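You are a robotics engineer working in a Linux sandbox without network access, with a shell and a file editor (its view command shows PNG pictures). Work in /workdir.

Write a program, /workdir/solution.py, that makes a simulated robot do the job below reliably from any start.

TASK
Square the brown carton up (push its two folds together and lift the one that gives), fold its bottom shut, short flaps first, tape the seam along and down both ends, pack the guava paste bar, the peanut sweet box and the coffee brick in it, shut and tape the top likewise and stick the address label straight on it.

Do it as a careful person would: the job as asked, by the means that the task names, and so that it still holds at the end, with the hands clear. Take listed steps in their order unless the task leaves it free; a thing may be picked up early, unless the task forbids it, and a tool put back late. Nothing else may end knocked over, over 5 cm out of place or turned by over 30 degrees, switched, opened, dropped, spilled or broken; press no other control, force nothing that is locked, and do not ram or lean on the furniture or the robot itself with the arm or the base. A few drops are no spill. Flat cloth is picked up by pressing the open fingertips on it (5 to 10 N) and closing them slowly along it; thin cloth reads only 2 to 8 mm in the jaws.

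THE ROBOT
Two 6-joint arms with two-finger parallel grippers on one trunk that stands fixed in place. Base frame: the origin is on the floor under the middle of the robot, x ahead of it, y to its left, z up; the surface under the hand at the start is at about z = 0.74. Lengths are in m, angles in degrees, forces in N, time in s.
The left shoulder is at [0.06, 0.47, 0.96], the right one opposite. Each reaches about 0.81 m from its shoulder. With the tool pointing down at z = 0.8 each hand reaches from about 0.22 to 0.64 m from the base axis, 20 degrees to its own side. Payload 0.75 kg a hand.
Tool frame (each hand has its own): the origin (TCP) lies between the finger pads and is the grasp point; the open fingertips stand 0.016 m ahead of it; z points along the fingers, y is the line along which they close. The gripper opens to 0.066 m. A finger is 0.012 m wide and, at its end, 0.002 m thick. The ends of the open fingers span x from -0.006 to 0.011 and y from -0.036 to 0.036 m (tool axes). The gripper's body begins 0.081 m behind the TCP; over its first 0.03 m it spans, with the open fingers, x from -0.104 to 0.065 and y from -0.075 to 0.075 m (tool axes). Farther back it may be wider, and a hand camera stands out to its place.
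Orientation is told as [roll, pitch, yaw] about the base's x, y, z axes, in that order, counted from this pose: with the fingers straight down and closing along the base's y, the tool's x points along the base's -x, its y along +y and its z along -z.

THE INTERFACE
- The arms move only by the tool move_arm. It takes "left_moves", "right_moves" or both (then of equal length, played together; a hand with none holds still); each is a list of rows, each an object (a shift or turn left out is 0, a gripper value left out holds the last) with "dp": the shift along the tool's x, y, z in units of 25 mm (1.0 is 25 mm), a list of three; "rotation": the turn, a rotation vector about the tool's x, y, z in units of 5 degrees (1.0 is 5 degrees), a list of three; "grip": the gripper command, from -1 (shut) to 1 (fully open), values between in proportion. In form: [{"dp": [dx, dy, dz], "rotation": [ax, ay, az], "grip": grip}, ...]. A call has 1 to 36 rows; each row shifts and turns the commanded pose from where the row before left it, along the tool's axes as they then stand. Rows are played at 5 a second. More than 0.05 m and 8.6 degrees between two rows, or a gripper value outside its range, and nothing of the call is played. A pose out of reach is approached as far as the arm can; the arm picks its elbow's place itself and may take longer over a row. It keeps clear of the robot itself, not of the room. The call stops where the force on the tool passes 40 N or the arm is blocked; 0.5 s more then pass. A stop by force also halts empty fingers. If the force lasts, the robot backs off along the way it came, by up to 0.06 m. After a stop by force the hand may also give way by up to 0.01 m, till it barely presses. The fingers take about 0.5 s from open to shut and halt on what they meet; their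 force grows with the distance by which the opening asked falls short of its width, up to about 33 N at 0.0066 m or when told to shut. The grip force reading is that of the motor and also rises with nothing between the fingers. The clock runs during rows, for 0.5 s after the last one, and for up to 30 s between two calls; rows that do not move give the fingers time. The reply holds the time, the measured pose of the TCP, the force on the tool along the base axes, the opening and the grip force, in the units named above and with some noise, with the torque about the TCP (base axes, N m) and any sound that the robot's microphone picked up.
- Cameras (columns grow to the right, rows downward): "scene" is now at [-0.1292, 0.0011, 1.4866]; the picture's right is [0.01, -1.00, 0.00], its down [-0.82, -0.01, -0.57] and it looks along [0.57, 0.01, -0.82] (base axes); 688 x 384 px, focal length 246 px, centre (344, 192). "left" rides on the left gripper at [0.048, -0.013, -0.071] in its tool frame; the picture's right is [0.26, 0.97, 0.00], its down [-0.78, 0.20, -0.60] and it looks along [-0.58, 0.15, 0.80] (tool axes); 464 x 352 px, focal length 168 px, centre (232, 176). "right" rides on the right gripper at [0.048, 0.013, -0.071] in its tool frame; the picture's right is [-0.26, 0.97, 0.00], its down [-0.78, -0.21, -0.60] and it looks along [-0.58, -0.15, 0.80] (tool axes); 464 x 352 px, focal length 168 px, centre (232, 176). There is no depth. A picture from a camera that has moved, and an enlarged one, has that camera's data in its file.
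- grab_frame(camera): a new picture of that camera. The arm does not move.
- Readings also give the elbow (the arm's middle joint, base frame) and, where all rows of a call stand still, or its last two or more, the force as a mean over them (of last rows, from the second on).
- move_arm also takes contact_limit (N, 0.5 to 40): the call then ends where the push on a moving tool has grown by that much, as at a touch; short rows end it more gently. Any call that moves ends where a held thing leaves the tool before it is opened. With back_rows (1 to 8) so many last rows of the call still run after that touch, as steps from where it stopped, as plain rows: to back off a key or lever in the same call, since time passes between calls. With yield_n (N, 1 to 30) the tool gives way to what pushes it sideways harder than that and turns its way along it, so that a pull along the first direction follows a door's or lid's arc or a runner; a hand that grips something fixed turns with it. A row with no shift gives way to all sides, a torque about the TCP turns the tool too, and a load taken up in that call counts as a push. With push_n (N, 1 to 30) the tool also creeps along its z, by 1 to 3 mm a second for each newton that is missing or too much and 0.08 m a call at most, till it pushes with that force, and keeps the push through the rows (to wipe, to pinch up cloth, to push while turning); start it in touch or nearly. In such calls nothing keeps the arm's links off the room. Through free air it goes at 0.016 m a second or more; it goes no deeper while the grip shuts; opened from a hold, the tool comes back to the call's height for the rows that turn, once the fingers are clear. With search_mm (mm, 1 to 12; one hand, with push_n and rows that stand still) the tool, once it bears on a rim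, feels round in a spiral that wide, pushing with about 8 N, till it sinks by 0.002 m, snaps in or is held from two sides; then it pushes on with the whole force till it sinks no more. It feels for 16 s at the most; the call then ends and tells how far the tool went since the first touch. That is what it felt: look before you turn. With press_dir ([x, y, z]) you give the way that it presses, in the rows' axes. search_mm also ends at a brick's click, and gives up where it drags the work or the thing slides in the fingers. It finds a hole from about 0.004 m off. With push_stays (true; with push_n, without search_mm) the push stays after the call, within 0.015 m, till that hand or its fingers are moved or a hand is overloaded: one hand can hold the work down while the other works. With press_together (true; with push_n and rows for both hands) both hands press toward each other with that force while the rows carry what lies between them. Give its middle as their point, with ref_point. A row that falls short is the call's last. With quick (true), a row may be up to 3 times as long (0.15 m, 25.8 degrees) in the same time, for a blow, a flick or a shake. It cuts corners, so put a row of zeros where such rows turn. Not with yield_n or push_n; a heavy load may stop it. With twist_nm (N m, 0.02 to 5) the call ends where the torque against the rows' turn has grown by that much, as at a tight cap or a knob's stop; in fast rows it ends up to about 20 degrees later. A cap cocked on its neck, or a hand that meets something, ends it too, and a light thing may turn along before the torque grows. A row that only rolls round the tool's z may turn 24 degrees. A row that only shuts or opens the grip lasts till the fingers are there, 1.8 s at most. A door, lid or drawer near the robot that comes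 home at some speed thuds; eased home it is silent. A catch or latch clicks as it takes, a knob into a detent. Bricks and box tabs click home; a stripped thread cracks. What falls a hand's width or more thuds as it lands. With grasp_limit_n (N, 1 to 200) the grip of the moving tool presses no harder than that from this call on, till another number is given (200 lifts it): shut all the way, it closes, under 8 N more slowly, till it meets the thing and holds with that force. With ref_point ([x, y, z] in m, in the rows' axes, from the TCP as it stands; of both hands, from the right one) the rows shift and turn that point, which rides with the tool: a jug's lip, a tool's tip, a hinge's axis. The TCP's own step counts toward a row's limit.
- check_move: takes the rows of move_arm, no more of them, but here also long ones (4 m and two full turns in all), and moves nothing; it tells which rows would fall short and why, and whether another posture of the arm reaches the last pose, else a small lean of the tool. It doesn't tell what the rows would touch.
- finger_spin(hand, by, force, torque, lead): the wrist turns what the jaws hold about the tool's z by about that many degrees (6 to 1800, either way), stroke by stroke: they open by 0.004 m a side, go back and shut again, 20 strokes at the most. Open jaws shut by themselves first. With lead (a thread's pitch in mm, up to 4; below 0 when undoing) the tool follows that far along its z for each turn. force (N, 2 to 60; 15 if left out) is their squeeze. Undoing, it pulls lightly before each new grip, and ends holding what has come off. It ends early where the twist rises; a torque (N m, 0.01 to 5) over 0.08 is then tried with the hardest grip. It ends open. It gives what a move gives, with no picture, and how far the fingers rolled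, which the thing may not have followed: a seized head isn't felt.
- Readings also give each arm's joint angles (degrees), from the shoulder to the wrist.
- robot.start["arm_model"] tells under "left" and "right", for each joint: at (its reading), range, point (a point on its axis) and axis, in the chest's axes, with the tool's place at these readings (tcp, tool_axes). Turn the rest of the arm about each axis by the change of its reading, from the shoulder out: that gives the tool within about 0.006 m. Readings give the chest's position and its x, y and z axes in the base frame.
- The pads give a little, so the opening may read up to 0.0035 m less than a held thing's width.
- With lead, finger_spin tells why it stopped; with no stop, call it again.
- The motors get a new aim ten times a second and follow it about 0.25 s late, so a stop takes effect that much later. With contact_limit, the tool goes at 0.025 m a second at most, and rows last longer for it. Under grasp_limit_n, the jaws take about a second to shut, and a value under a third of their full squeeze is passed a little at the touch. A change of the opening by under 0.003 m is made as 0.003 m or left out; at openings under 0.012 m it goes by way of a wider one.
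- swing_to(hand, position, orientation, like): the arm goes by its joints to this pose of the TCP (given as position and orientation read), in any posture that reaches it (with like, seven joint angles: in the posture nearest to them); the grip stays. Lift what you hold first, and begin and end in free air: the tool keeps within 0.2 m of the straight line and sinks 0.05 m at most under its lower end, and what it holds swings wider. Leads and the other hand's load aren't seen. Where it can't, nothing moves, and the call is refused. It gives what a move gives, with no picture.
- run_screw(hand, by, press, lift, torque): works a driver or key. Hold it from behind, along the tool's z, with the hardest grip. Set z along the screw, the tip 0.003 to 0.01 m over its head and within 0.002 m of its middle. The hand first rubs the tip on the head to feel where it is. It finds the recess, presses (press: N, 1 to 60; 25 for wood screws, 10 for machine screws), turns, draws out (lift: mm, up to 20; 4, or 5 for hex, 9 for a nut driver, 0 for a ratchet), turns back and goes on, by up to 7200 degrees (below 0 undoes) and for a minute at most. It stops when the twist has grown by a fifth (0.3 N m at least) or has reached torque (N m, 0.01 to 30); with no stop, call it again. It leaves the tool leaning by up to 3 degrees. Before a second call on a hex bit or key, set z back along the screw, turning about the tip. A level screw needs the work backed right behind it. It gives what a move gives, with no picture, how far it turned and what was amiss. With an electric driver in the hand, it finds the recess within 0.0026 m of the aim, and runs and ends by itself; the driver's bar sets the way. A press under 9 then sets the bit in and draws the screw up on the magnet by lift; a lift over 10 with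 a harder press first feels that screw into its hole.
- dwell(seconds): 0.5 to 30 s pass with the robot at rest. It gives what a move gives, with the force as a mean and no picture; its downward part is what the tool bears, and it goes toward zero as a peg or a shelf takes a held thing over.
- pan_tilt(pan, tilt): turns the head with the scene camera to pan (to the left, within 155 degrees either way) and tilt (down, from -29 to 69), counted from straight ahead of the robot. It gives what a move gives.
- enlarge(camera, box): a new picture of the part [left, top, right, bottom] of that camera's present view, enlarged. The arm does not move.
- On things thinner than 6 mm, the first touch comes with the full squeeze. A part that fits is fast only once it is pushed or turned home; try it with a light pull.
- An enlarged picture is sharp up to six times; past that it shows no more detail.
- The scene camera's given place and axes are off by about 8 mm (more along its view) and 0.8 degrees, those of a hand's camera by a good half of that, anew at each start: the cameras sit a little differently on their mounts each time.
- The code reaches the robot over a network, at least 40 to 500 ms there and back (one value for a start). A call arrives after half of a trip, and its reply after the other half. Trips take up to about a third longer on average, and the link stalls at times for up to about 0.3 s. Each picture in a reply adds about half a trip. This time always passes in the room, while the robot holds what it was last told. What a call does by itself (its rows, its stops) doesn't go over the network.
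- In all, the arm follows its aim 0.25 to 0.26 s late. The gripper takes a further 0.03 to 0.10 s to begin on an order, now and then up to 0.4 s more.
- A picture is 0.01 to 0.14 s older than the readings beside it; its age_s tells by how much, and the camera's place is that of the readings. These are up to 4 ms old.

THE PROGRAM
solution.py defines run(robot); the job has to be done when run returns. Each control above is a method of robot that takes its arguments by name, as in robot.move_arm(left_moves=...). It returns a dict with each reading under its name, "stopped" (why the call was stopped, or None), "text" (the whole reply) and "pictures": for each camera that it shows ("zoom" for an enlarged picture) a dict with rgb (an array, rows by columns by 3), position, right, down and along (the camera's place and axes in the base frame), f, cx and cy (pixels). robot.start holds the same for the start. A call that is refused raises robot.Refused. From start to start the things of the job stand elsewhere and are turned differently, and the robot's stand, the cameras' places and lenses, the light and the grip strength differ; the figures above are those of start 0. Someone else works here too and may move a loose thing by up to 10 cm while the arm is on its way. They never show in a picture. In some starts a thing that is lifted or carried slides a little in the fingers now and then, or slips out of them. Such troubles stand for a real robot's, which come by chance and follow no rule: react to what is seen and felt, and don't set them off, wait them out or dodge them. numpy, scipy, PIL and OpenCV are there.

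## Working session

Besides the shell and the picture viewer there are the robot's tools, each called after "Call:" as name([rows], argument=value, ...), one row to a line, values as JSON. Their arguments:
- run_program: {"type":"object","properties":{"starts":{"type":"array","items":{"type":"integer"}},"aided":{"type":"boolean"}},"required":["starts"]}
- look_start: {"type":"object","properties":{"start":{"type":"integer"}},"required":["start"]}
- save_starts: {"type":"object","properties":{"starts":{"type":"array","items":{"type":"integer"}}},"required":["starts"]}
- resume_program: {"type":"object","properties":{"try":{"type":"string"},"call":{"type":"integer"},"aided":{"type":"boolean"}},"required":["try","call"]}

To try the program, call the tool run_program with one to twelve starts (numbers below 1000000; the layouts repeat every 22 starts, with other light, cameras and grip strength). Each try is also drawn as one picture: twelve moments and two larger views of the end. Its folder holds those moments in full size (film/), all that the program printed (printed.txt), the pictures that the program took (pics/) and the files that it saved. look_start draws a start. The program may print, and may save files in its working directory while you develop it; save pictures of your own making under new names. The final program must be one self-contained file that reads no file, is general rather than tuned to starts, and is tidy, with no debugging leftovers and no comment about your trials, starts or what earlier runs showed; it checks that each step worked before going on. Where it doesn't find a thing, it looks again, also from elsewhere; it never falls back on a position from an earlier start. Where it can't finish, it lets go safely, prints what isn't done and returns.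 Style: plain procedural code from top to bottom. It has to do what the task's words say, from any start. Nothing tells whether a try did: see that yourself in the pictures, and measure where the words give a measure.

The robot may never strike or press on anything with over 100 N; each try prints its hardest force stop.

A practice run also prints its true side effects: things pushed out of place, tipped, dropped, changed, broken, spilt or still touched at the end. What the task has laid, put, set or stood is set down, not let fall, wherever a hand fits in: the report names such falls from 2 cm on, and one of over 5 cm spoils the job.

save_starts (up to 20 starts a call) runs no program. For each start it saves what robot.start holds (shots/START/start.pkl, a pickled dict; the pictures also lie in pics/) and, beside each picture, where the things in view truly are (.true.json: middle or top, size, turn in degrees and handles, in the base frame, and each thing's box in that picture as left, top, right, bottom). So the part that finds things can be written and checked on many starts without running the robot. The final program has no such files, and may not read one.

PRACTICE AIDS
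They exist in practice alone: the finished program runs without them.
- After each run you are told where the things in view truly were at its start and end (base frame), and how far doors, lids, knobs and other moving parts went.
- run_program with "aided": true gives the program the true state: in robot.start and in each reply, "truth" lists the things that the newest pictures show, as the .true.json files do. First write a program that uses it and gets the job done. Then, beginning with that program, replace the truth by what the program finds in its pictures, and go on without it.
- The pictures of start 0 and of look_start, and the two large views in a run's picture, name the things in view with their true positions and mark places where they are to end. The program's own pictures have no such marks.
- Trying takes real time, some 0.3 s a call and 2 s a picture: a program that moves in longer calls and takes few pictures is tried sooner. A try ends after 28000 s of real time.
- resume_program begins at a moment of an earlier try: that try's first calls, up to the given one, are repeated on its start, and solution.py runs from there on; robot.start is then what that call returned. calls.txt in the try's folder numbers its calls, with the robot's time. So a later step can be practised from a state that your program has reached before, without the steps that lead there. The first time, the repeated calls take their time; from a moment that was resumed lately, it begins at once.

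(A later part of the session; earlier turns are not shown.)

```bash
cd /workdir/dev; cat cam.py see.py cal.py things.py
```

```text
# ---------------------------------------------------------------- cameras

def posed(P, offset, mount):
    """The picture with its camera's true place and axes, given the joints' offsets and the cameras' seats on their mounts."""
    camera, q, eye, C = P['told']
    eye, C = eye + C @ mount[camera][:3], C @ turned(mount[camera][3:])
    if camera in HANDS:
        (p, R), (true_p, true_R) = forward(camera, q), forward(camera, q + offset[camera])
        eye, C = true_p + true_R @ R.T @ (eye - p), true_R @ R.T @ C
    return {**P, 'eye': eye, 'C': C}


def view(P, camera):
    q = read_joints(camera) - S['offset'][camera] if camera in HANDS else None
    return posed({'rgb': np.ascontiguousarray(P['rgb']), 'f': P['f'], 'middle': V(P['cx'], P['cy']) - 0.5,
                  'told': (camera, q, V(*P['position']), np.stack([P['right'], P['down'], P['along']], 1))}, S['offset'], S['mount'])


def project(P, points):
    d = (points - P['eye']) @ P['C']
    return P['middle'] + P['f'] * d[..., :2] / np.maximum(d[..., 2:], 0.01)


def rays(P, pixels):
    return np.insert((pixels - P['middle']) / P['f'], 2, 1, axis=-1) @ P['C'].T


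def land(P, pixels, point, normal=Z):
    """Where the rays through some pixels meet a plane."""
    d = rays(P, pixels)
    return P['eye'] + d * ((point - P['eye']) @ normal / (d @ normal))[..., None]


def sample(P, values, points):
    """The values that a map of the picture has along rows of points."""
    return cv2.remap(values, project(P, points).astype('f'), None, cv2.INTER_LINEAR)


def picture(camera):
    P = view(take(S['robot'].grab_frame(camera=camera))['pictures'][camera], camera)
    S['whole'][camera] = P, now(camera) if camera in HANDS else None
    return P


def close_up(point, span, camera='scene'):
    """An enlarged picture of what lies round a point, about `span` metres wide."""
    P, pose = S['whole'][camera]
    if camera in HANDS:
        p, R = now(camera)
        point = pose[0] + pose[1] @ R.T @ (point - p)
    size = V(*P['rgb'].shape[1::-1])
    half = size / 2 * min(1, P['f'] * span / np.linalg.norm(point - P['eye']) / size[0])
    c = np.clip(project(P, point), half, size - half)
    return view(take(S['robot'].enlarge(camera=camera, box=[*map(float, c - half), *map(float, c + half)]))['pictures']['zoom'], camera)


# ---------------------------------------------------------------- finding things

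def colours(P):
    """For each colour of interest, a map that is 1 where it shows, -1 where it does not, and 0 where it may be hidden."""
    hue, sat, val = cv2.split(cv2.cvtColor(cv2.GaussianBlur(P['rgb'].astype('f') / 255, (0, 0), 0.8), cv2.COLOR_RGB2HSV))
    warm, red, green = (hue > 17) & (hue < 50), (hue < 10) | (hue > 335), (hue > 60) & (hue < 175)
    shows = {'brown': warm & (sat > 0.3) & (sat <= 0.7), 'orange': warm & (sat > 0.7), 'amber': warm & (sat > 0.4),
             'white': (sat < 0.12) & (val > 0.55), 'red': red & (sat > 0.45), 'green': green & (sat > 0.3)}
    hidden = (val < 0.09) | (val < 0.45) & (sat * val < 0.05)
    result = {name: np.where(cv2.morphologyEx(mask.astype(np.uint8), cv2.MORPH_CLOSE, np.ones((7, 7))), 1.0, -1.0) for name, mask in shows.items()}
    result['brown'][shows['orange'] | shows['red'] | shows['green'] | shows['white']] = 0
    for name, tint in (('red', red | (hue > 290)), ('orange', warm & (val > 0.75)), ('green', green)):
        result[name][(result[name] < 0) & (tint | shows['white'])] = 0
    return {name: (values * ~hidden).astype('f') for name, values in result.items()}


def block(low, high):
    return V(*[(x, y, z) for x in (low[0], high[0]) for y in (low[1], high[1]) for z in (low[2], high[2])])


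def drum(x, y, radius, *heights):
    return V(*[V(x, y, z) + radius * along(a) for z in heights for a in range(0, 360, 12)])


def placed(parts, p, R):
    return [(colour, p + points @ R.T) for colour, points in parts]


def paint(P, parts):
    """Where each colour of a thing should show. Its parts are convex, and later ones cover earlier ones."""
    canvas, names = np.zeros(P['rgb'].shape[:2], np.uint8), sorted({colour for colour, _ in parts})
    for colour, points in parts:
        outline = cv2.convexHull(np.clip(16 * project(P, points), -1e5, 1e5).astype(np.int32))
        cv2.fillConvexPoly(canvas, outline, 1 + names.index(colour), shift=4)
    return {colour: cv2.inRange(canvas, 1 + k, 1 + k) for k, colour in enumerate(names)}


def maps(P):
    if 'maps' not in P:
        P['maps'] = colours(P)
    return P['maps']


def support(P, parts):
    """Pixels that bear a thing out, less those that speak against it."""
    return sum(cv2.mean(maps(P)[colour], mask)[0] * cv2.countNonZero(mask) for colour, mask in paint(P, parts).items())


def shares(pictures, parts):
    """How much of a thing is in sight, how much of that has the thing's colour, and how much of what lies round it."""
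    inside, around = [], []
    for P in pictures:
        for colour, mask in paint(P, parts).items():
            inside.append(maps(P)[colour][mask > 0])
            around.append(maps(P)[colour][cv2.dilate(mask, np.ones((25, 25))) > cv2.dilate(mask, np.ones((9, 9)))])
    inside, around = np.concatenate(inside), np.concatenate(around)
    return np.count_nonzero(inside) / (len(inside) + 1), *(np.sum(v > 0) / (np.count_nonzero(v) + 1) for v in (inside, around))


def fit(pictures, shape, guess, steps, trust=0.0):
    """The figures with which a shape covers its colours best; `trust` holds them to the guess."""
    def misfit(x):
        return trust * x @ x - sum(support(P, shape(*(guess + x * steps))) for P in pictures)
    x = np.zeros(len(steps))
    for size in (1, -0.4, 0.15):
        simplex = x + size * np.eye(len(x) + 1, len(x), -1)
        x = minimize(misfit, x, method='Nelder-Mead', options={'initial_simplex': simplex, 'xatol': 0.01, 'fatol': 5}).x
    return guess + x * steps


def search(P, shape, turns, side):
    """The best of these turns and the best place for a thing, trying each patch of its colour on that side of the table."""
    colour = shape(0, 0, *turns[0])[-1][0]
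    _, _, stats, patches = cv2.connectedComponentsWithStats((maps(P)[colour] > 0).astype(np.uint8))
    guesses = []
    for turn in turns:
        middle = shape(0, 0, *turn)[-1][1].mean(0)
        guesses += [V(*(p - middle)[:2], *turn) for p in land(P, patches[1:][stats[1:, 4] > 40], middle)
                    if 0.2 < p[0] < 0.85 and abs(p[1]) < 0.65 and side * p[1] >= 0]
    return guesses and [max(guesses, key=lambda g: support(P, shape(*g)))]


# ---------------------------------------------------------------- calibration on the leaflet

LEAFLET, FACING = V(0.76, 0, 0.87), V(0.87, 0, -0.5)
VIEWS = [(-5, -5, 135, 100, 50, -20), (-5, 5, 130, 90, 70, -130), (45, 20, 55, -25, 85, -135), (55, -10, 125, -70, 50, -100),
         (55, -10, 125, -80, 35, -30), (52, 20, 110, -90, 50, 115), (35, 15, 50, 20, 75, 135)]


def grey(P):
    return cv2.cvtColor(P['rgb'], cv2.COLOR_RGB2GRAY)


def warp(image, H, size):
    return cv2.warpPerspective(image, H, size, flags=cv2.INTER_CUBIC | cv2.WARP_INVERSE_MAP)


def detail(image):
    image = np.log(image.astype('f') + 20)
    return np.clip(128 + 220 * (cv2.GaussianBlur(image, (0, 0), 1.3) - cv2.GaussianBlur(image, (0, 0), 6)), 0, 255).astype(np.uint8)


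def same_print(A, B):
    """Pixels of two pictures that show the same points of the leaflet, or None."""
    a, b, size = grey(A), grey(B), A['rgb'].shape[1::-1]
    square = V((0, 0), (1, 0), (0, 1), (1, 1)) * 200 + 100
    H = cv2.findHomography(square + 150, project(B, land(A, square, LEAFLET, FACING)))[0]
    sift = cv2.SIFT_create()
    ka, da = sift.detectAndCompute(cv2.GaussianBlur(a, (0, 0), 1), None)
    kb, db = sift.detectAndCompute(warp(b, H, (size[0] + 300, size[1] + 300)), None)
    if min(len(ka), len(kb)) < 20:
        return None
    good = [m for m, other in cv2.BFMatcher().knnMatch(da, db, k=2) if m.distance < 0.8 * other.distance]
    pa, pb = V(*[ka[m.queryIdx].pt for m in good]), V(*[kb[m.trainIdx].pt for m in good])
    corners = cv2.goodFeaturesToTrack(detail(a), 250, 0.05, 10, blockSize=9)
    clear = cv2.erode((cv2.medianBlur(b, 11) > 35).astype(np.uint8), np.ones((5, 5)), borderValue=0)
    for tolerance in (3, 1, 1):
        G, fits = cv2.findHomography(pa, pb, cv2.RANSAC, tolerance) if len(pa) > 20 else (None, None)
        if G is None or fits.sum() < 20:
            return None
        found = pa[fits[:, 0] > 0], cv2.perspectiveTransform(pb[fits[:, 0] > 0][None], H)[0]
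        H = H @ G
        free = cv2.erode(warp(clear, H, size), np.ones((25, 25)))[tuple(corners[:, 0, ::-1].astype(int).T)] > 0
        moved, tracked, error = cv2.calcOpticalFlowPyrLK(detail(a), detail(warp(b, H, size)), corners, None, maxLevel=1)
        keep = free & (tracked[:, 0] > 0) & (error[:, 0] < 22)
        pa, pb = corners[keep, 0], moved[keep, 0]
    return found


def adjust(sightings):
    """Find the joint offsets and camera seats with which all pairs of pictures agree. Returns the miss in pixels."""
    spread = np.r_[[0.008, 0.008, 0.015, 0.8, 0.8, 0.8], [0.2, 30, 30], [2, 0.5, 0.5, 4, 3, 3, 0.004, 0.004, 0.006, 0.5, 0.5, 0.5] * 2]
    def unpack(x):
        scene, sheet, *arms = np.split(x * spread, (6, 9, 15, 21, 27))
        return sheet, dict(zip(HANDS, arms[::2])), dict(zip(HANDS, arms[1::2]), scene=scene)
    def misses(x):
        sheet, *errors = unpack(x)
        plane = LEAFLET + sheet[0] * X, turned(V(0, *sheet[1:])) @ FACING
        return np.concatenate([(project(posed(B, *errors), land(posed(A, *errors), a, *plane)) - b).ravel() * 4 / np.sqrt(len(a))
                               for A, B, a, b in sightings])
    x = np.zeros(len(spread))
    for loss in ('linear', 'soft_l1'):
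        x = least_squares(lambda x: np.r_[misses(x), x], x, loss=loss, max_nfev=30).x
    _, S['offset'], S['mount'] = unpack(x)
    return np.median(np.abs(misses(x)))


def calibrate():
    """Learn where the hands and cameras truly are, by looking at the leaflet from many postures."""
    take(S['robot'].pan_tilt(pan=0, tilt=45))
    park(*HANDS)
    for camera in S['mount']:
        picture(camera)
    reference, sightings = close_up(LEAFLET, 0.76), []
    for q in VIEWS:
        glide({h: q * SENSE[h] for h in HANDS})
        wait(0.5)
        for P in [close_up(LEAFLET, 0.7, h) for h in HANDS]:
            pair = same_print(reference, P)
            if pair:
                sightings.append((reference, P, *pair))
    glide({h: PARK * SENSE[h] for h in HANDS})
    require(len(sightings) >= 6 and adjust(sightings) < 0.5, 'the cameras do not agree about the leaflet'); calibrated(sightings)
    park(*HANDS)


# ---------------------------------------------------------------- the things' shapes

GOODS = {'guava paste bar': ('red', V(0.11, 0.055, 0.038), 3.0), 'peanut sweet box': ('orange', V(0.125, 0.056, 0.038), 1.6),
         'coffee brick': ('green', V(0.13, 0.057, 0.042), 2.0)}
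GUN = [('orange', drum(0.0355, 0.011, 0.052, -0.024, 0.024)), ('red', drum(0.0355, 0.011, 0.036, 0.026)),
       ('red', block((-0.153, -0.0268, -0.014), (-0.025, -0.0078, 0.014)))]
BAND = [('amber', np.r_[drum(0.1415, -0.0505, 0.0125, -0.024, 0.024), drum(0.087, 0.015, 0, -0.024, 0.024)])]
LABEL = [('white', block((-0.057, -0.038, 0), (0.057, 0.038, 0)))]
INVERTED, UPRIGHT, GUN_LEVEL, FEEDER = 0.187, 0.1025, 0.769, 0.815


def flat_on(parts, z):
    """A shape for fit(): the parts, lying level at the height z."""
    return lambda x, y, yaw: placed(parts, V(x, y, z), rot(Z, yaw))


def ware(name):
    colour, size, _ = GOODS[name]
    return flat_on([(colour, block(-size / 2, size / 2))], TABLE + size[2] / 2)


def tube(x, y, yaw, angle=2):
    """The carton lying on its front wall, whose middle is at x, y, with the side walls raised by the angle."""
    up = 0.17 * rot(X, -angle) @ -Y
    ring = [V(0, e, z) + k * up for e in (-0.1225, 0.1225) for k in (0, 1) for z in (0.001, 0.007)]
    return placed([('brown', V(*[p + u * X for p in ring for u in (-0.135, 0.135)]))], V(x, y, TABLE), rot(Z, yaw))


def carton(rim, short, near, far):
    """The standing carton, with its short flaps and its near and far long flap bent in by these angles."""
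    parts = []
    for s, long in ((-1, near), (1, far)):
        parts.append(block((-0.082, -0.002, 0), (0.082, 0.002, 0.085)) @ rot(X, s * short).T + V(0, s * 0.1215, rim - 0.003))
        parts.append(block((-0.002, -0.118, 0), (0.002, 0.118, 0.085)) @ rot(Y, -s * long).T + V(s * 0.0865, 0, rim))
    parts.append(block((-0.0885, -0.1235, 0), (0.0885, 0.1235, rim)))
    return flat_on([('brown', points) for points in parts], TABLE)


def confirm(shape, guess, span, camera='scene', trust=0.0):
    """The figures of a thing that should be near the guess, from an enlarged picture; None if it isn't there."""
    P = close_up(shape(*guess)[-1][1].mean(0), span, camera)
    x = fit([P], shape, guess, V(0.008, 0.008, 4, 8)[:len(guess)], trust)
    visible, coloured, spilt = shares([P], shape(*x)); seen(P, shape, guess, x, camera, visible, coloured, spilt)
    return x if visible > 0.4 and coloured > (0.92 if shape(*x)[0][0] == 'brown' else 0.77) else None


def find(what, shape, turns, side, span):
    """Look for a thing on the table: with the head, and failing that with the hands from several places."""
    spots = [(x, s * y) for x, y in ((0.36, 0.35), (0.46, 0.45), (0.34, 0.2), (0.3, 0.55)) for s in ([side] if side else (1, -1))]
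    for spot in [None, None] + spots:
        camera = 'scene'
        if spot:
            camera = HANDS[spot[1] < 0]
            swing(camera, (V(*spot, 1.08), DOWN))
            wait(0.5)
        for guess in search(picture(camera), shape, [np.atleast_1d(turn) for turn in turns], side):
            x = confirm(shape, guess, span, camera)
            x = x if x is None else confirm(shape, x, span, camera)
            if x is not None:
                return x
        withdraw()
    raise Trouble('the %s is nowhere to be seen' % what)


def find_ware(name):
    return find(name, ware(name), range(0, 180, 15), 1, 0.4)


def find_gun():
    return find('tape gun', flat_on(GUN, GUN_LEVEL), range(-180, 180, 10), -1, 0.7)


def standing(x, y, yaw, shut=0):
    """The standing carton, as far as it has been folded, or with its long flaps as far in as `shut`."""
    return carton(S['rim'], S['short'], max(S['near'], shut), max(S['far'], shut))(x, y, yaw)


def find_carton():
    """The middle and turn of the standing carton."""
    x = confirm(standing, S['carton'], 0.8)
    if x is None:
        x = find('carton', standing, [(S['carton'][2] + turn, shut) for turn in range(-45, 46, 15) for shut in (0, 52, 90)], 0, 0.8)
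        if x[3] > 35:
            S['near'] = S['far'] = max(S['far'], min(x[3], 90))
    S['carton'] = x[:3]
    return V(*x[:2], TABLE), x[2]


def stays(shape, x, span, camera='scene'):
    """Make sure, with the hands close to a thing, that it has not been moved. Returns where it is seen."""
    again = confirm(shape, x, span, camera, trust=400)
    if again is None or np.linalg.norm((again - x)[:2]) > 0.015 or abs(again[2] - x[2]) > 6:
        raise Trouble('something was moved while the hand was on its way')
    return again
```

```bash
cd /workdir/dev; cat sq.py turn.py flap.py
```

```text
# ---------------------------------------------------------------- squaring

MIDDLE = V(0.42, 0.0, TABLE)


def both(value):
    return dict.fromkeys(HANDS, value)


def outline(parts):
    """Points along the edges of a thing, as seen from above."""
    hulls = [cv2.convexHull(points[:, :2].astype('f'))[:, 0] for _, points in parts]
    return np.concatenate([np.linspace(hull, np.roll(hull, 1, 0), 1 + 48 // len(hull)).reshape(-1, 2) for hull in hulls])


def room(x, others):
    """How far other things are from the flat carton, and how far from the fingers that will square it."""
    points = (others - x[:2]) @ rot(Z, x[2])[:2, :2]
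    def gap(low, high):
        d = np.maximum(low - points, points - high)
        return (np.linalg.norm(np.maximum(d, 0), axis=1) + np.minimum(d.max(1), 0)).min()
    return gap(V(-0.135, -0.293), V(0.135, 0.123)), min(gap(V(-0.022, 0), V(0.022, 0.17)), gap(V(-0.055, -0.325), V(0.075, 0)))


def best_place(x, others):
    """The nearest place to which the flat carton can be slid so that the fingers have room and the arms reach well."""
    def merit(goal):
        brushes = min(room(x + (goal - x) * t, others)[0] for t in (0.5, 1)) - min(room(x, others)[0], 0.005)
        return (min(room(goal, others)[1], 0.008) + 2 * min(brushes, 0) - 0.001 * max(abs(goal[2]) - 10, 0)
                - 0.03 * np.linalg.norm((goal - x) * (1, 1, 0.003)) - 0.003 * np.any(goal != x))
    return max([x] + [V(a, x[1] + b, yaw) for a in np.arange(0.375, max(x[0], 0.39), 0.015)
                      for b in np.arange(-0.06, 0.061, 0.01) for yaw in (-10, -5, 0, 5, 10)], key=merit)


def slide_flat(start, goal):
    """Slide the flat carton with the fingertips on it."""
    def hands(x, z):
        return {h: poke(V(*x[:2], TABLE + z) + v * along(x[2] + 90), -SIDE[h] * 50, 20) for h, v in zip(HANDS, (0.08, -0.23))}
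    for h in HANDS:
        swing(h, hands(start, 0.15)[h])
    move(**hands(start, 0.05), grips=both(-1))
    stays(tube, start, 0.9)
    move(**hands(start, 0.028), speed=0.05)
    learn(*HANDS)
    move(**hands(start, 0.01), speed=0.04, push=both(-7 * Z), hold=2); sh('onflat',*HANDS,a=True)
    drag = {h: 2 * unit(hands(goal, 0)[h][0] - hands(start, 0)[h][0]) - 7 * Z for h in HANDS}
    move(**hands(start + 0.15 * (goal - start), 0.01), speed=0.03, push=drag)
    move(**hands(goal, 0.01), speed=0.04, hold=2); sh('slid',*HANDS,a=True)
    move(**hands(goal, 0.03), speed=0.05, push=both(0 * Z))
    move(**hands(goal, 0.15))


def stop_pose(c, yaw, tilt, out=0.0, up=0.0):
    """The left hand's shut fingers against the left fold of the lying carton."""
    u = along(yaw)
    return tip(c + (0.124 + out) * along(yaw + 90) + (0.002 + up) * Z, frame(rot(u, -tilt) @ -Z, u))


def hook_pose(c, yaw, angle, out=0.0, up=0.0):
    """The right hand's open jaws at the right fold, when that is raised by the angle."""
    u, v = along(yaw), along(yaw + 90)
    roll, tilt, lean, under = (np.interp(angle, (0, 14, 55, 90), k) for k in (
        (-75, -75, 0, 0), (20, 20, 28, 28), (-5, -5, 10, 15), (0.012, 0.012, 0.028, 0.031)))
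    R = rot(Z, yaw + roll) @ rot(X, tilt) @ DOWN @ rot(Y, -lean)
    fold = c - 0.12 * v + 0.0035 * Z + 0.17 * rot(u, -angle) @ -v
    inward = np.interp(angle, (14, 55, 65, 90, 125), (-0.005, 0.014, 0.01, -0.0035, -0.024))
    return tip(fold + (0.0035 - under + up) * Z + (inward - out) * v + 0.034 * R[:, 1], R)


def find_flat():
    """Find the flat carton, and slide it to where there is room to square it."""
    others = outline(flat_on(GUN, 0)(*find_gun()) + [part for name in GOODS for part in ware(name)(*find_ware(name))])
    for slides in range(3):
        x = find('carton', tube, range(-40, 41, 10), 0, 0.9)
        goal = best_place(x, others); tell('room', x, room(x, others), goal, room(goal, others))
        if slides == 2 or np.linalg.norm((goal - x) * (1, 1, 0.002)) < 0.008:
            return x
        slide_flat(x, goal)


def open_up(x):
    """Push the folds together and lift the right one, till the walls stand upright in the middle of the table."""
    def squeeze(f, left, right):
        return {'left': -f * along(yaw + 90) - left * Z, 'right': f * along(yaw + 90) - right * Z}
    def span():
        (p, R), (q, Q) = now('left'), now('right')
        return np.linalg.norm(p + TIP * R[:, 2] - q - Q @ V(0, -0.034, TIP))
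    start = c, yaw = V(*x[:2], TABLE), x[2]
    swing('left', stop_pose(c, yaw, 10, 0.012, 0.15))
    swing('right', hook_pose(c, yaw, 2, 0.01, 0.15))
    move(stop_pose(c, yaw, 10, 0.012, 0.07), hook_pose(c, yaw, 2, 0.01, 0.07), grips={'left': -1, 'right': 1})
    stays(tube, x, 0.9)
    move(stop_pose(c, yaw, 10, 0.012, 0.022), hook_pose(c, yaw, 2, 0.01, 0.022), speed=0.05)
    learn(*HANDS)
    move(stop_pose(c, yaw, 15, 0.012, 0.004), hook_pose(c, yaw, 2, 0.01, 0.004), speed=0.04, push_n=4, hold=5); sh('table',*HANDS); snap('table',c-0.08*Y)
    move(stop_pose(c, yaw, 27, 0, 0.004), hook_pose(c, yaw, 2, 0, 0.004), speed=0.02, push_n=4, push=squeeze(4, 0, 0), hold=2)
    move(stop_pose(c, yaw, 27, 0, 0.004), hook_pose(c, yaw, 2, 0, 0.004), push=squeeze(18, 2, 0), hold=4); sh('squeezed',*HANDS,a=True)
    flat = span()
    for angle, f, t in ((7, 18, 0), (14, 18, 0), (24, 14, 0), (36, 11, 0.1), (50, 10, 0.3), (62, 9, 0.7), (72, 8, 1)):
        c, yaw = start[0] + t * (MIDDLE - start[0]), start[1] * (1 - t)
        up = np.interp(angle, (36, 62), (0, 0.03))
        move(stop_pose(c, yaw, 27 + 25 * t, 0.002 * t - up / np.tan(np.radians(angle)), 0.004 + up), hook_pose(c, yaw, angle, 0, 0.004),
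             speed=0.07, push=squeeze(f, 2 - 2 * t, 0)); tell(angle, round(1000*flat), round(1000*(flat-span())), T.get('left wall',{}).get('now'))
        if angle == 36 and not 0.008 < flat - span() < 0.04:
            move([stop_pose(c, yaw, 27, 0, 0.004)], [hook_pose(c, yaw, a, 0, 0.004) for a in (24, 14, 4)], speed=0.07, push=squeeze(4, 0, 0))
            move(stop_pose(c, yaw, 15, 0.012, 0.01), hook_pose(c, yaw, 2, 0.01, 0.01), speed=0.04, push=both(0 * Z))
            raise Trouble('the carton does not open')
    for f in (5, 7, 9, 11):
        move(stop_pose(c, yaw, 55, 0.002, 0.034), hook_pose(c, yaw, 90), speed=0.06, push=squeeze(f, 0, 2)); sh('upright%d'%f,*HANDS,a=True)
        if (lag('right') - lag('left')) @ Y < 0:
            break
    go('right', S['goal']['right'], push_n=13, press_dir=list(S['goal']['right'][1].T @ -Z), hold=7); sh('press',*HANDS,a=True)
    go('left', [stop_pose(c, yaw, 55, 0.02, 0.04), stop_pose(c, yaw, 50, 0.04, 0.09), stop_pose(c, yaw, 40, 0.15, 0.15)], push=0 * Z)


def overbend():
    """With the right hand on the carton's upper corner, lean the walls so far over that they spring back to square."""
    def leaning(angle, tilt=8):
        R = rot(X, tilt) @ DOWN @ rot(Y, -20)
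        return tip(finger + 0.17 * (rot(X, -angle) @ -Y - Z) - 0.034 * R[:, 1], R)
    p, R = now('right')
    finger = p + R @ V(0, 0.034, TIP)
    settle('right', -13 * Z)
    go('right', [leaning(95, 18), leaning(104)], push_n=12, speed=0.04)
    settle('right', -11 * Z)
    go('right', [leaning(a) for a in (111, 118, 125, 132)], speed=0.05, push=-3 * Z, hold=30); sh('over','right',a=True)
    go('right', [leaning(a) for a in (115, 105, 95)], speed=0.05, push=0 * Z)
    shift('right', V(0, -0.02, 0.06))
    shift('right', V(0, -0.15, 0.03))


def square():
    open_up(find_flat())
    overbend()
    x = find('carton', tube, [(yaw, angle) for yaw in (-15, 0, 15) for angle in (2, 30, 60, 90)], 0, 0.8); sh('square',a=True)
    require(75 < x[3] < 105, 'the carton does not stay square')
    return x


# ---------------------------------------------------------------- standing the carton up, moving it and turning it over

SQUARE_ON, TAPING, LABELLING = V(0.42, 0.0, 0), V(0.41, -0.04, 63), V(0.44, -0.04, 68)


def stand(x):
    """Take the lying carton between level hands and stand it on its top flaps."""
    def hands(t, gap, reach=0.1235):
        pitch, yaw = 90 * t, x[2] * (1 - t)
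        a, v = np.radians(pitch), along(yaw + 90)
        middle = c + t * (MIDDLE - c) + (0.136 * np.sin(a) + 0.0885 * np.cos(a) + gap) * Z
        point, up = middle + rot(v, pitch) @ (0.04 * Z) + 0.0022 * (x[3] - 90) * v, -rot(v, pitch - 45) @ Z
        return {h: tip(point + SIDE[h] * reach * v, frame(-SIDE[h] * v, np.cross(-SIDE[h] * v, up))) for h in HANDS}
    def clamped(*way, **options):
        move(**{h: [hands(*w)[h] for w in way] for h in HANDS}, push_n=10, press_together=True,
             push={h: -10 * SIDE[h] * along(x[2] * (1 - way[-1][0]) + 90) for h in HANDS}, **options); sh('clamp',*HANDS,a=True)
        require(0.26 < np.linalg.norm(now('left')[0] - now('right')[0]) < 0.295, 'the carton is not between the hands')
    c = V(*x[:2], TABLE)
    for h in HANDS:
        swing(h, hands(0, 0.17, 0.22)[h], V(0, 0, 0, SIDE[h] * 80, 0, 0))
    move(**hands(0, 0.03, 0.165), grips=both(0.8))
    stays(tube, x, 0.8)
    move(**hands(0, 0, 0.145), speed=0.05, hold=1)
    learn(*HANDS)
    move(**hands(0, 0, 0.128), speed=0.04, hold=1)
    clamped((0, 0), speed=0.005, hold=8)
    clamped((0, 0.025), speed=0.04)
    clamped(*[(k / 6, 0.025) for k in range(1, 7)], speed=0.06, turn=25); snap('stand')
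    clamped((1, -0.002), speed=0.03, hold=2)
    for h in HANDS:
        settle(h, -10 * SIDE[h] * Y)
    move(**{h: back(now(h), 0.015) for h in HANDS}, push=both(0 * Z), speed=0.02)
    move(**hands(1, 0.1, 0.26))
    S.update(carton=SQUARE_ON, rim=INVERTED, short=0, near=0, far=0)
    find_carton()


def cage(x, diagonal, out):
    """Both hands' open jaws round opposite corners of the carton; on diagonal 1 the left hand has the farther one."""
    poses = {}
    for h in HANDS:
        n, e = diagonal * SIDE[h] * along(x[2]), SIDE[h] * along(x[2] + 90)
        tilt, ease = (56, 0.2) if diagonal == SIDE[h] else (46, 0.3)
        azimuth = heading(-n - e) + 18 * diagonal - ease * x[2]
        corner, across = V(*x[:2], TABLE + 0.082) + (0.0885 + out) * n + (0.1235 + out) * e, along(azimuth + 90)
        poses[h] = poke(corner - 0.033 * (abs(across @ n) * n + abs(across @ e) * e), azimuth, tilt)
    return poses


def drawn_back(poses, d):
    return {h: back(pose, d) for h, pose in poses.items()}


def carry(goal):
    """Slide and turn the standing carton to the goal, unless it is there. Returns its middle and turn."""
    def spare(diagonal):
        return min(0, *[margin(h, pose) + 2 for h, pose in drawn_back(cage(start, diagonal, 0.01), 0.12).items()])
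    for _ in range(5):
        found, start = find_carton(), S['carton']
        if np.linalg.norm((goal - start)[:2]) < 0.018 and abs(goal[2] - start[2]) < 6:
            return found
        diagonal = max((1, -1), key=spare)
        end = goal if diagonal > 0 else V(0.405, 0, 0)
        for h, pose in drawn_back(cage(start, diagonal, 0.01), 0.12).items():
            swing(h, pose)
        move(**drawn_back(cage(start, diagonal, 0.01), 0.06), grips=both(1))
        stays(standing, start, 0.8)
        move(**cage(start, diagonal, 0.01), speed=0.05)
        learn(*HANDS)
        move(**{h: [cage(x, diagonal, 0.004)[h] for x in np.linspace(start, end, 7)] for h in HANDS}, speed=0.06, hold=1)
        S['carton'] = end
        arrive(*HANDS); sh('carried',*HANDS,a=True)
        move(**drawn_back(cage(end, diagonal, 0.01), 0.04))
        withdraw()
    raise Trouble('the carton does not go where it should')


def flip():
    """Turn the taped carton over about its diagonal, with open jaws wedged on two opposite corners."""
    def hands(middle, height, diagonal, turn, slant, out=0.0):
        poses = {}
        for h, roll in (('left', turn - 18), ('right', 180 - turn)):
            R = aim(diagonal + 90 * (1 + SIDE[h]), 90, roll) @ rot(Y, slant * np.sign(np.cos(np.radians(roll))))
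            poses[h] = tip(middle + height * Z + SIDE[h] * (0.1226 + out) * along(diagonal), R)
        return poses
    def carried(*way, **options):
        move(**{h: [hands(*w)[h] for w in way] for h in HANDS}, push={h: -8.5 * SIDE[h] * along(way[-1][2]) for h in HANDS}, **options); sh('flip',*HANDS,a=True)
        require(abs((lag('left') - lag('right')) @ along(way[-1][2])) < 0.04, 'the carton is not between the hands')
    m, yaw = carry(TAPING)
    ready = hands(m, 0.105, yaw + 60, 0, 38, 0.012)
    for h, near in (('left', np.zeros(6)), ('right', V(0, 0, 0, 55, 0, 60))):
        swing(h, back(ready[h], 0.13), near)
    move(**drawn_back(ready, 0.05), grips=both(1), speed=0.1)
    stays(standing, S['carton'], 0.8)
    move(**ready, speed=0.04)
    learn(*HANDS)
    move(**hands(m, 0.105, yaw + 60, 0, 38, 0.003), speed=0.03)
    carried((m, 0.105, yaw + 60, 0, 38), hold=8); snap('caged')
    carried((m, 0.14, yaw + 60, 0, 34), speed=0.04)
    carried((MIDDLE, 0.2, 112, 0, 0), speed=0.06, turn=25)
    carried(*[(MIDDLE, 0.2, 112, a, 0) for a in range(30, 181, 30)], turn=30); snap('flipped')
    carried((MIDDLE, 0.12, 120, 180, 34), speed=0.06, turn=25)
    carried((MIDDLE, 0.08, 120, 180, 38), speed=0.03, hold=2)
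    move(**hands(MIDDLE, 0.08, 120, 180, 38, 0.012), push=both(0 * Z), speed=0.01)
    withdraw()
    S.update(carton=SQUARE_ON, rim=UPRIGHT, short=0, near=0, far=0)
    find_carton()


# ---------------------------------------------------------------- flaps

def fold_short():
    """Fold both short flaps in at once, so far that they stay down."""
    def hands(angle, lift=0.0):
        a = np.radians(angle)
        e, z = 0.122 - 0.048 * np.sin(a) + 0.005 * np.cos(a), rim - 0.003 + 0.048 * np.cos(a) + 0.005 * np.sin(a) + lift
        return {h: poke(m + SIDE[h] * e * t + z * Z, yaw - SIDE[h] * 90, np.interp(angle, (0, 90, 135), (55, 38, 29))) for h in HANDS}
    def way(*angles):
        return {h: [hands(a)[h] for a in angles] for h in HANDS}
    (m, yaw), rim = carry(SQUARE_ON), S['rim']
    t = along(yaw + 90)
    for h, pose in hands(-40, 0.03).items():
        swing(h, back(pose, 0.08))
    move(**hands(-40, 0.03), grips=both(-1), grasp_limit_n=200)
    stays(standing, S['carton'], 0.8)
    move(**hands(-18), speed=0.05)
    learn(*HANDS)
    move(**way(0, 15, 30, 45), speed=0.06, push={h: -3 * SIDE[h] * t - 2 * Z for h in HANDS})
    move(**way(60, 75, 90, 105), speed=0.06, push=both(-5 * Z))
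    move(**way(120, 138), speed=0.05, push={h: 4 * SIDE[h] * t - 5 * Z for h in HANDS}, hold=30); sh('short',*HANDS,a=True)
    folded = all(abs(lag(h)[2]) < 0.018 for h in HANDS)
    move(**way(120, 100, 80), speed=0.08, push=both(0 * Z))
    move(**drawn_back(S['goal'], 0.07)); sh('shorts',a=True)
    withdraw()
    S['short'] = 80
    require(folded, 'the short flaps do not go down')


def start_long():
    """Pinch the near long flap at both ends, and bend it over the short flaps, which the inner fingers hold down."""
    def hands(lean, inset=0.083, up=0.0):
        turn = rot(along(yaw + 90), lean)
        return {h: tip(m - 0.0867 * along(yaw) + SIDE[h] * inset * along(yaw + 90) + S['rim'] * Z + up * turn @ Z,
                       turn @ aim(yaw - SIDE[h] * 90, 45)) for h in HANDS}
    m, yaw = carry(SQUARE_ON)
    for h, pose in hands(0, 0.21, 0.12).items():
        swing(h, pose, V(0, 0, 0, -60 * SIDE[h], 0, 0))
    move(**hands(0, 0.15, 0.06), grips=both(0.3))
    stays(standing, S['carton'], 0.8)
    move(**hands(0, 0.092, 0.025), speed=0.06)
    learn(*HANDS)
    move(**hands(0, 0.085, 0.016), grips=both(-0.65), speed=0.03, hold=2)
    move(**hands(0, 0.083, -0.001), speed=0.03, push=both(-4 * Z))
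    move(**hands(0, 0.083, -0.001), grips=both(-1), hold=3); sh('pinch',*HANDS,a=True)
    pinched = all(0.0012 < width(h) < 0.01 for h in HANDS)
    if pinched:
        move(**hands(40), turn=20)
        move(**hands(58), turn=20, push=both(0 * Z)); sh('leant',*HANDS,a=True)
        wait(5)
        move(**hands(27, 0.083, 0.003), turn=25)
        S.update(short=85, near=26)
    move(**hands(27 * pinched, 0.086, 0.008), grips=both(-0.2), speed=0.02, hold=3, push=both(0 * Z))
    move(**hands(27 * pinched, 0.11, 0.03), speed=0.05)
    move(**hands(27 * pinched, 0.19, 0.075), speed=0.1); sh('started',a=True)
    withdraw()
    require(pinched, 'the long flap is not between the fingers')


def fold_long():
    """Fold both long flaps in at once, pushing as hard as it takes. The near one leads, lest they jam on the short flaps."""
    def turn(h, angle):
        return rot(along(yaw + 90), -SIDE[h] * np.interp(angle, (0, 60, 90), (S['far' if h == 'left' else 'near'] * 0.8, 60, 90)))
    def inward(h, angle):
        return turn(h, angle) @ (-SIDE[h] * along(yaw))
    def hands(angle, out=0.0):
        return {h: poke(m + SIDE[h] * 0.087 * along(yaw) + S['rim'] * Z + np.interp(angle, (45, 90), (0.073, 0.062)) * turn(h, angle) @ Z
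                        - (0.005 + out) * inward(h, angle), azimuth, 55) for h, azimuth in zip(HANDS, (-100, 88))}
    def folds(angle):
        nonlocal f
        for _ in range(4):
            move(**hands(angle), speed=0.03, hold=1, push={h: f * inward(h, angle) for h in HANDS}); sh('fold%d f%.0f'%(angle,f),*HANDS,a=True)
            short = sum(lag(h) @ inward(h, angle) for h in HANDS)
            f = np.clip(f + np.clip(short / sum(give(h, inward(h, angle)) for h in HANDS), -3, 4), 3, 20)
            if short < 0.012:
                return True
    if S['near'] < 20:
        start_long()
    (m, yaw), f = carry(TAPING), 4
    for h, pose in drawn_back(hands(0, 0.05), 0.08).items():
        swing(h, pose)
    move(**hands(0, 0.04), grips=both(-1))
    stays(standing, S['carton'], 0.8)
    move(**hands(0, 0.013), speed=0.05)
    learn(*HANDS)
    if not all(folds(angle) for angle in (12, 22, 30, 38, 48, 60, 75)):
        move(**hands(0, 0.02), speed=0.06, push=both(0 * Z))
        raise Trouble('the long flaps are stuck')
    move(**hands(90), speed=0.03, push=both(-max(f, 10) * Z), hold=30); sh('fold90',*HANDS,a=True)
    move(**{h: [hands(a, 0.003)[h] for a in (75, 60, 45, 30)] for h in HANDS}, speed=0.06, push=both(0 * Z))
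    S.update(near=52, far=52)
    withdraw(); sh('longs',a=True)
```

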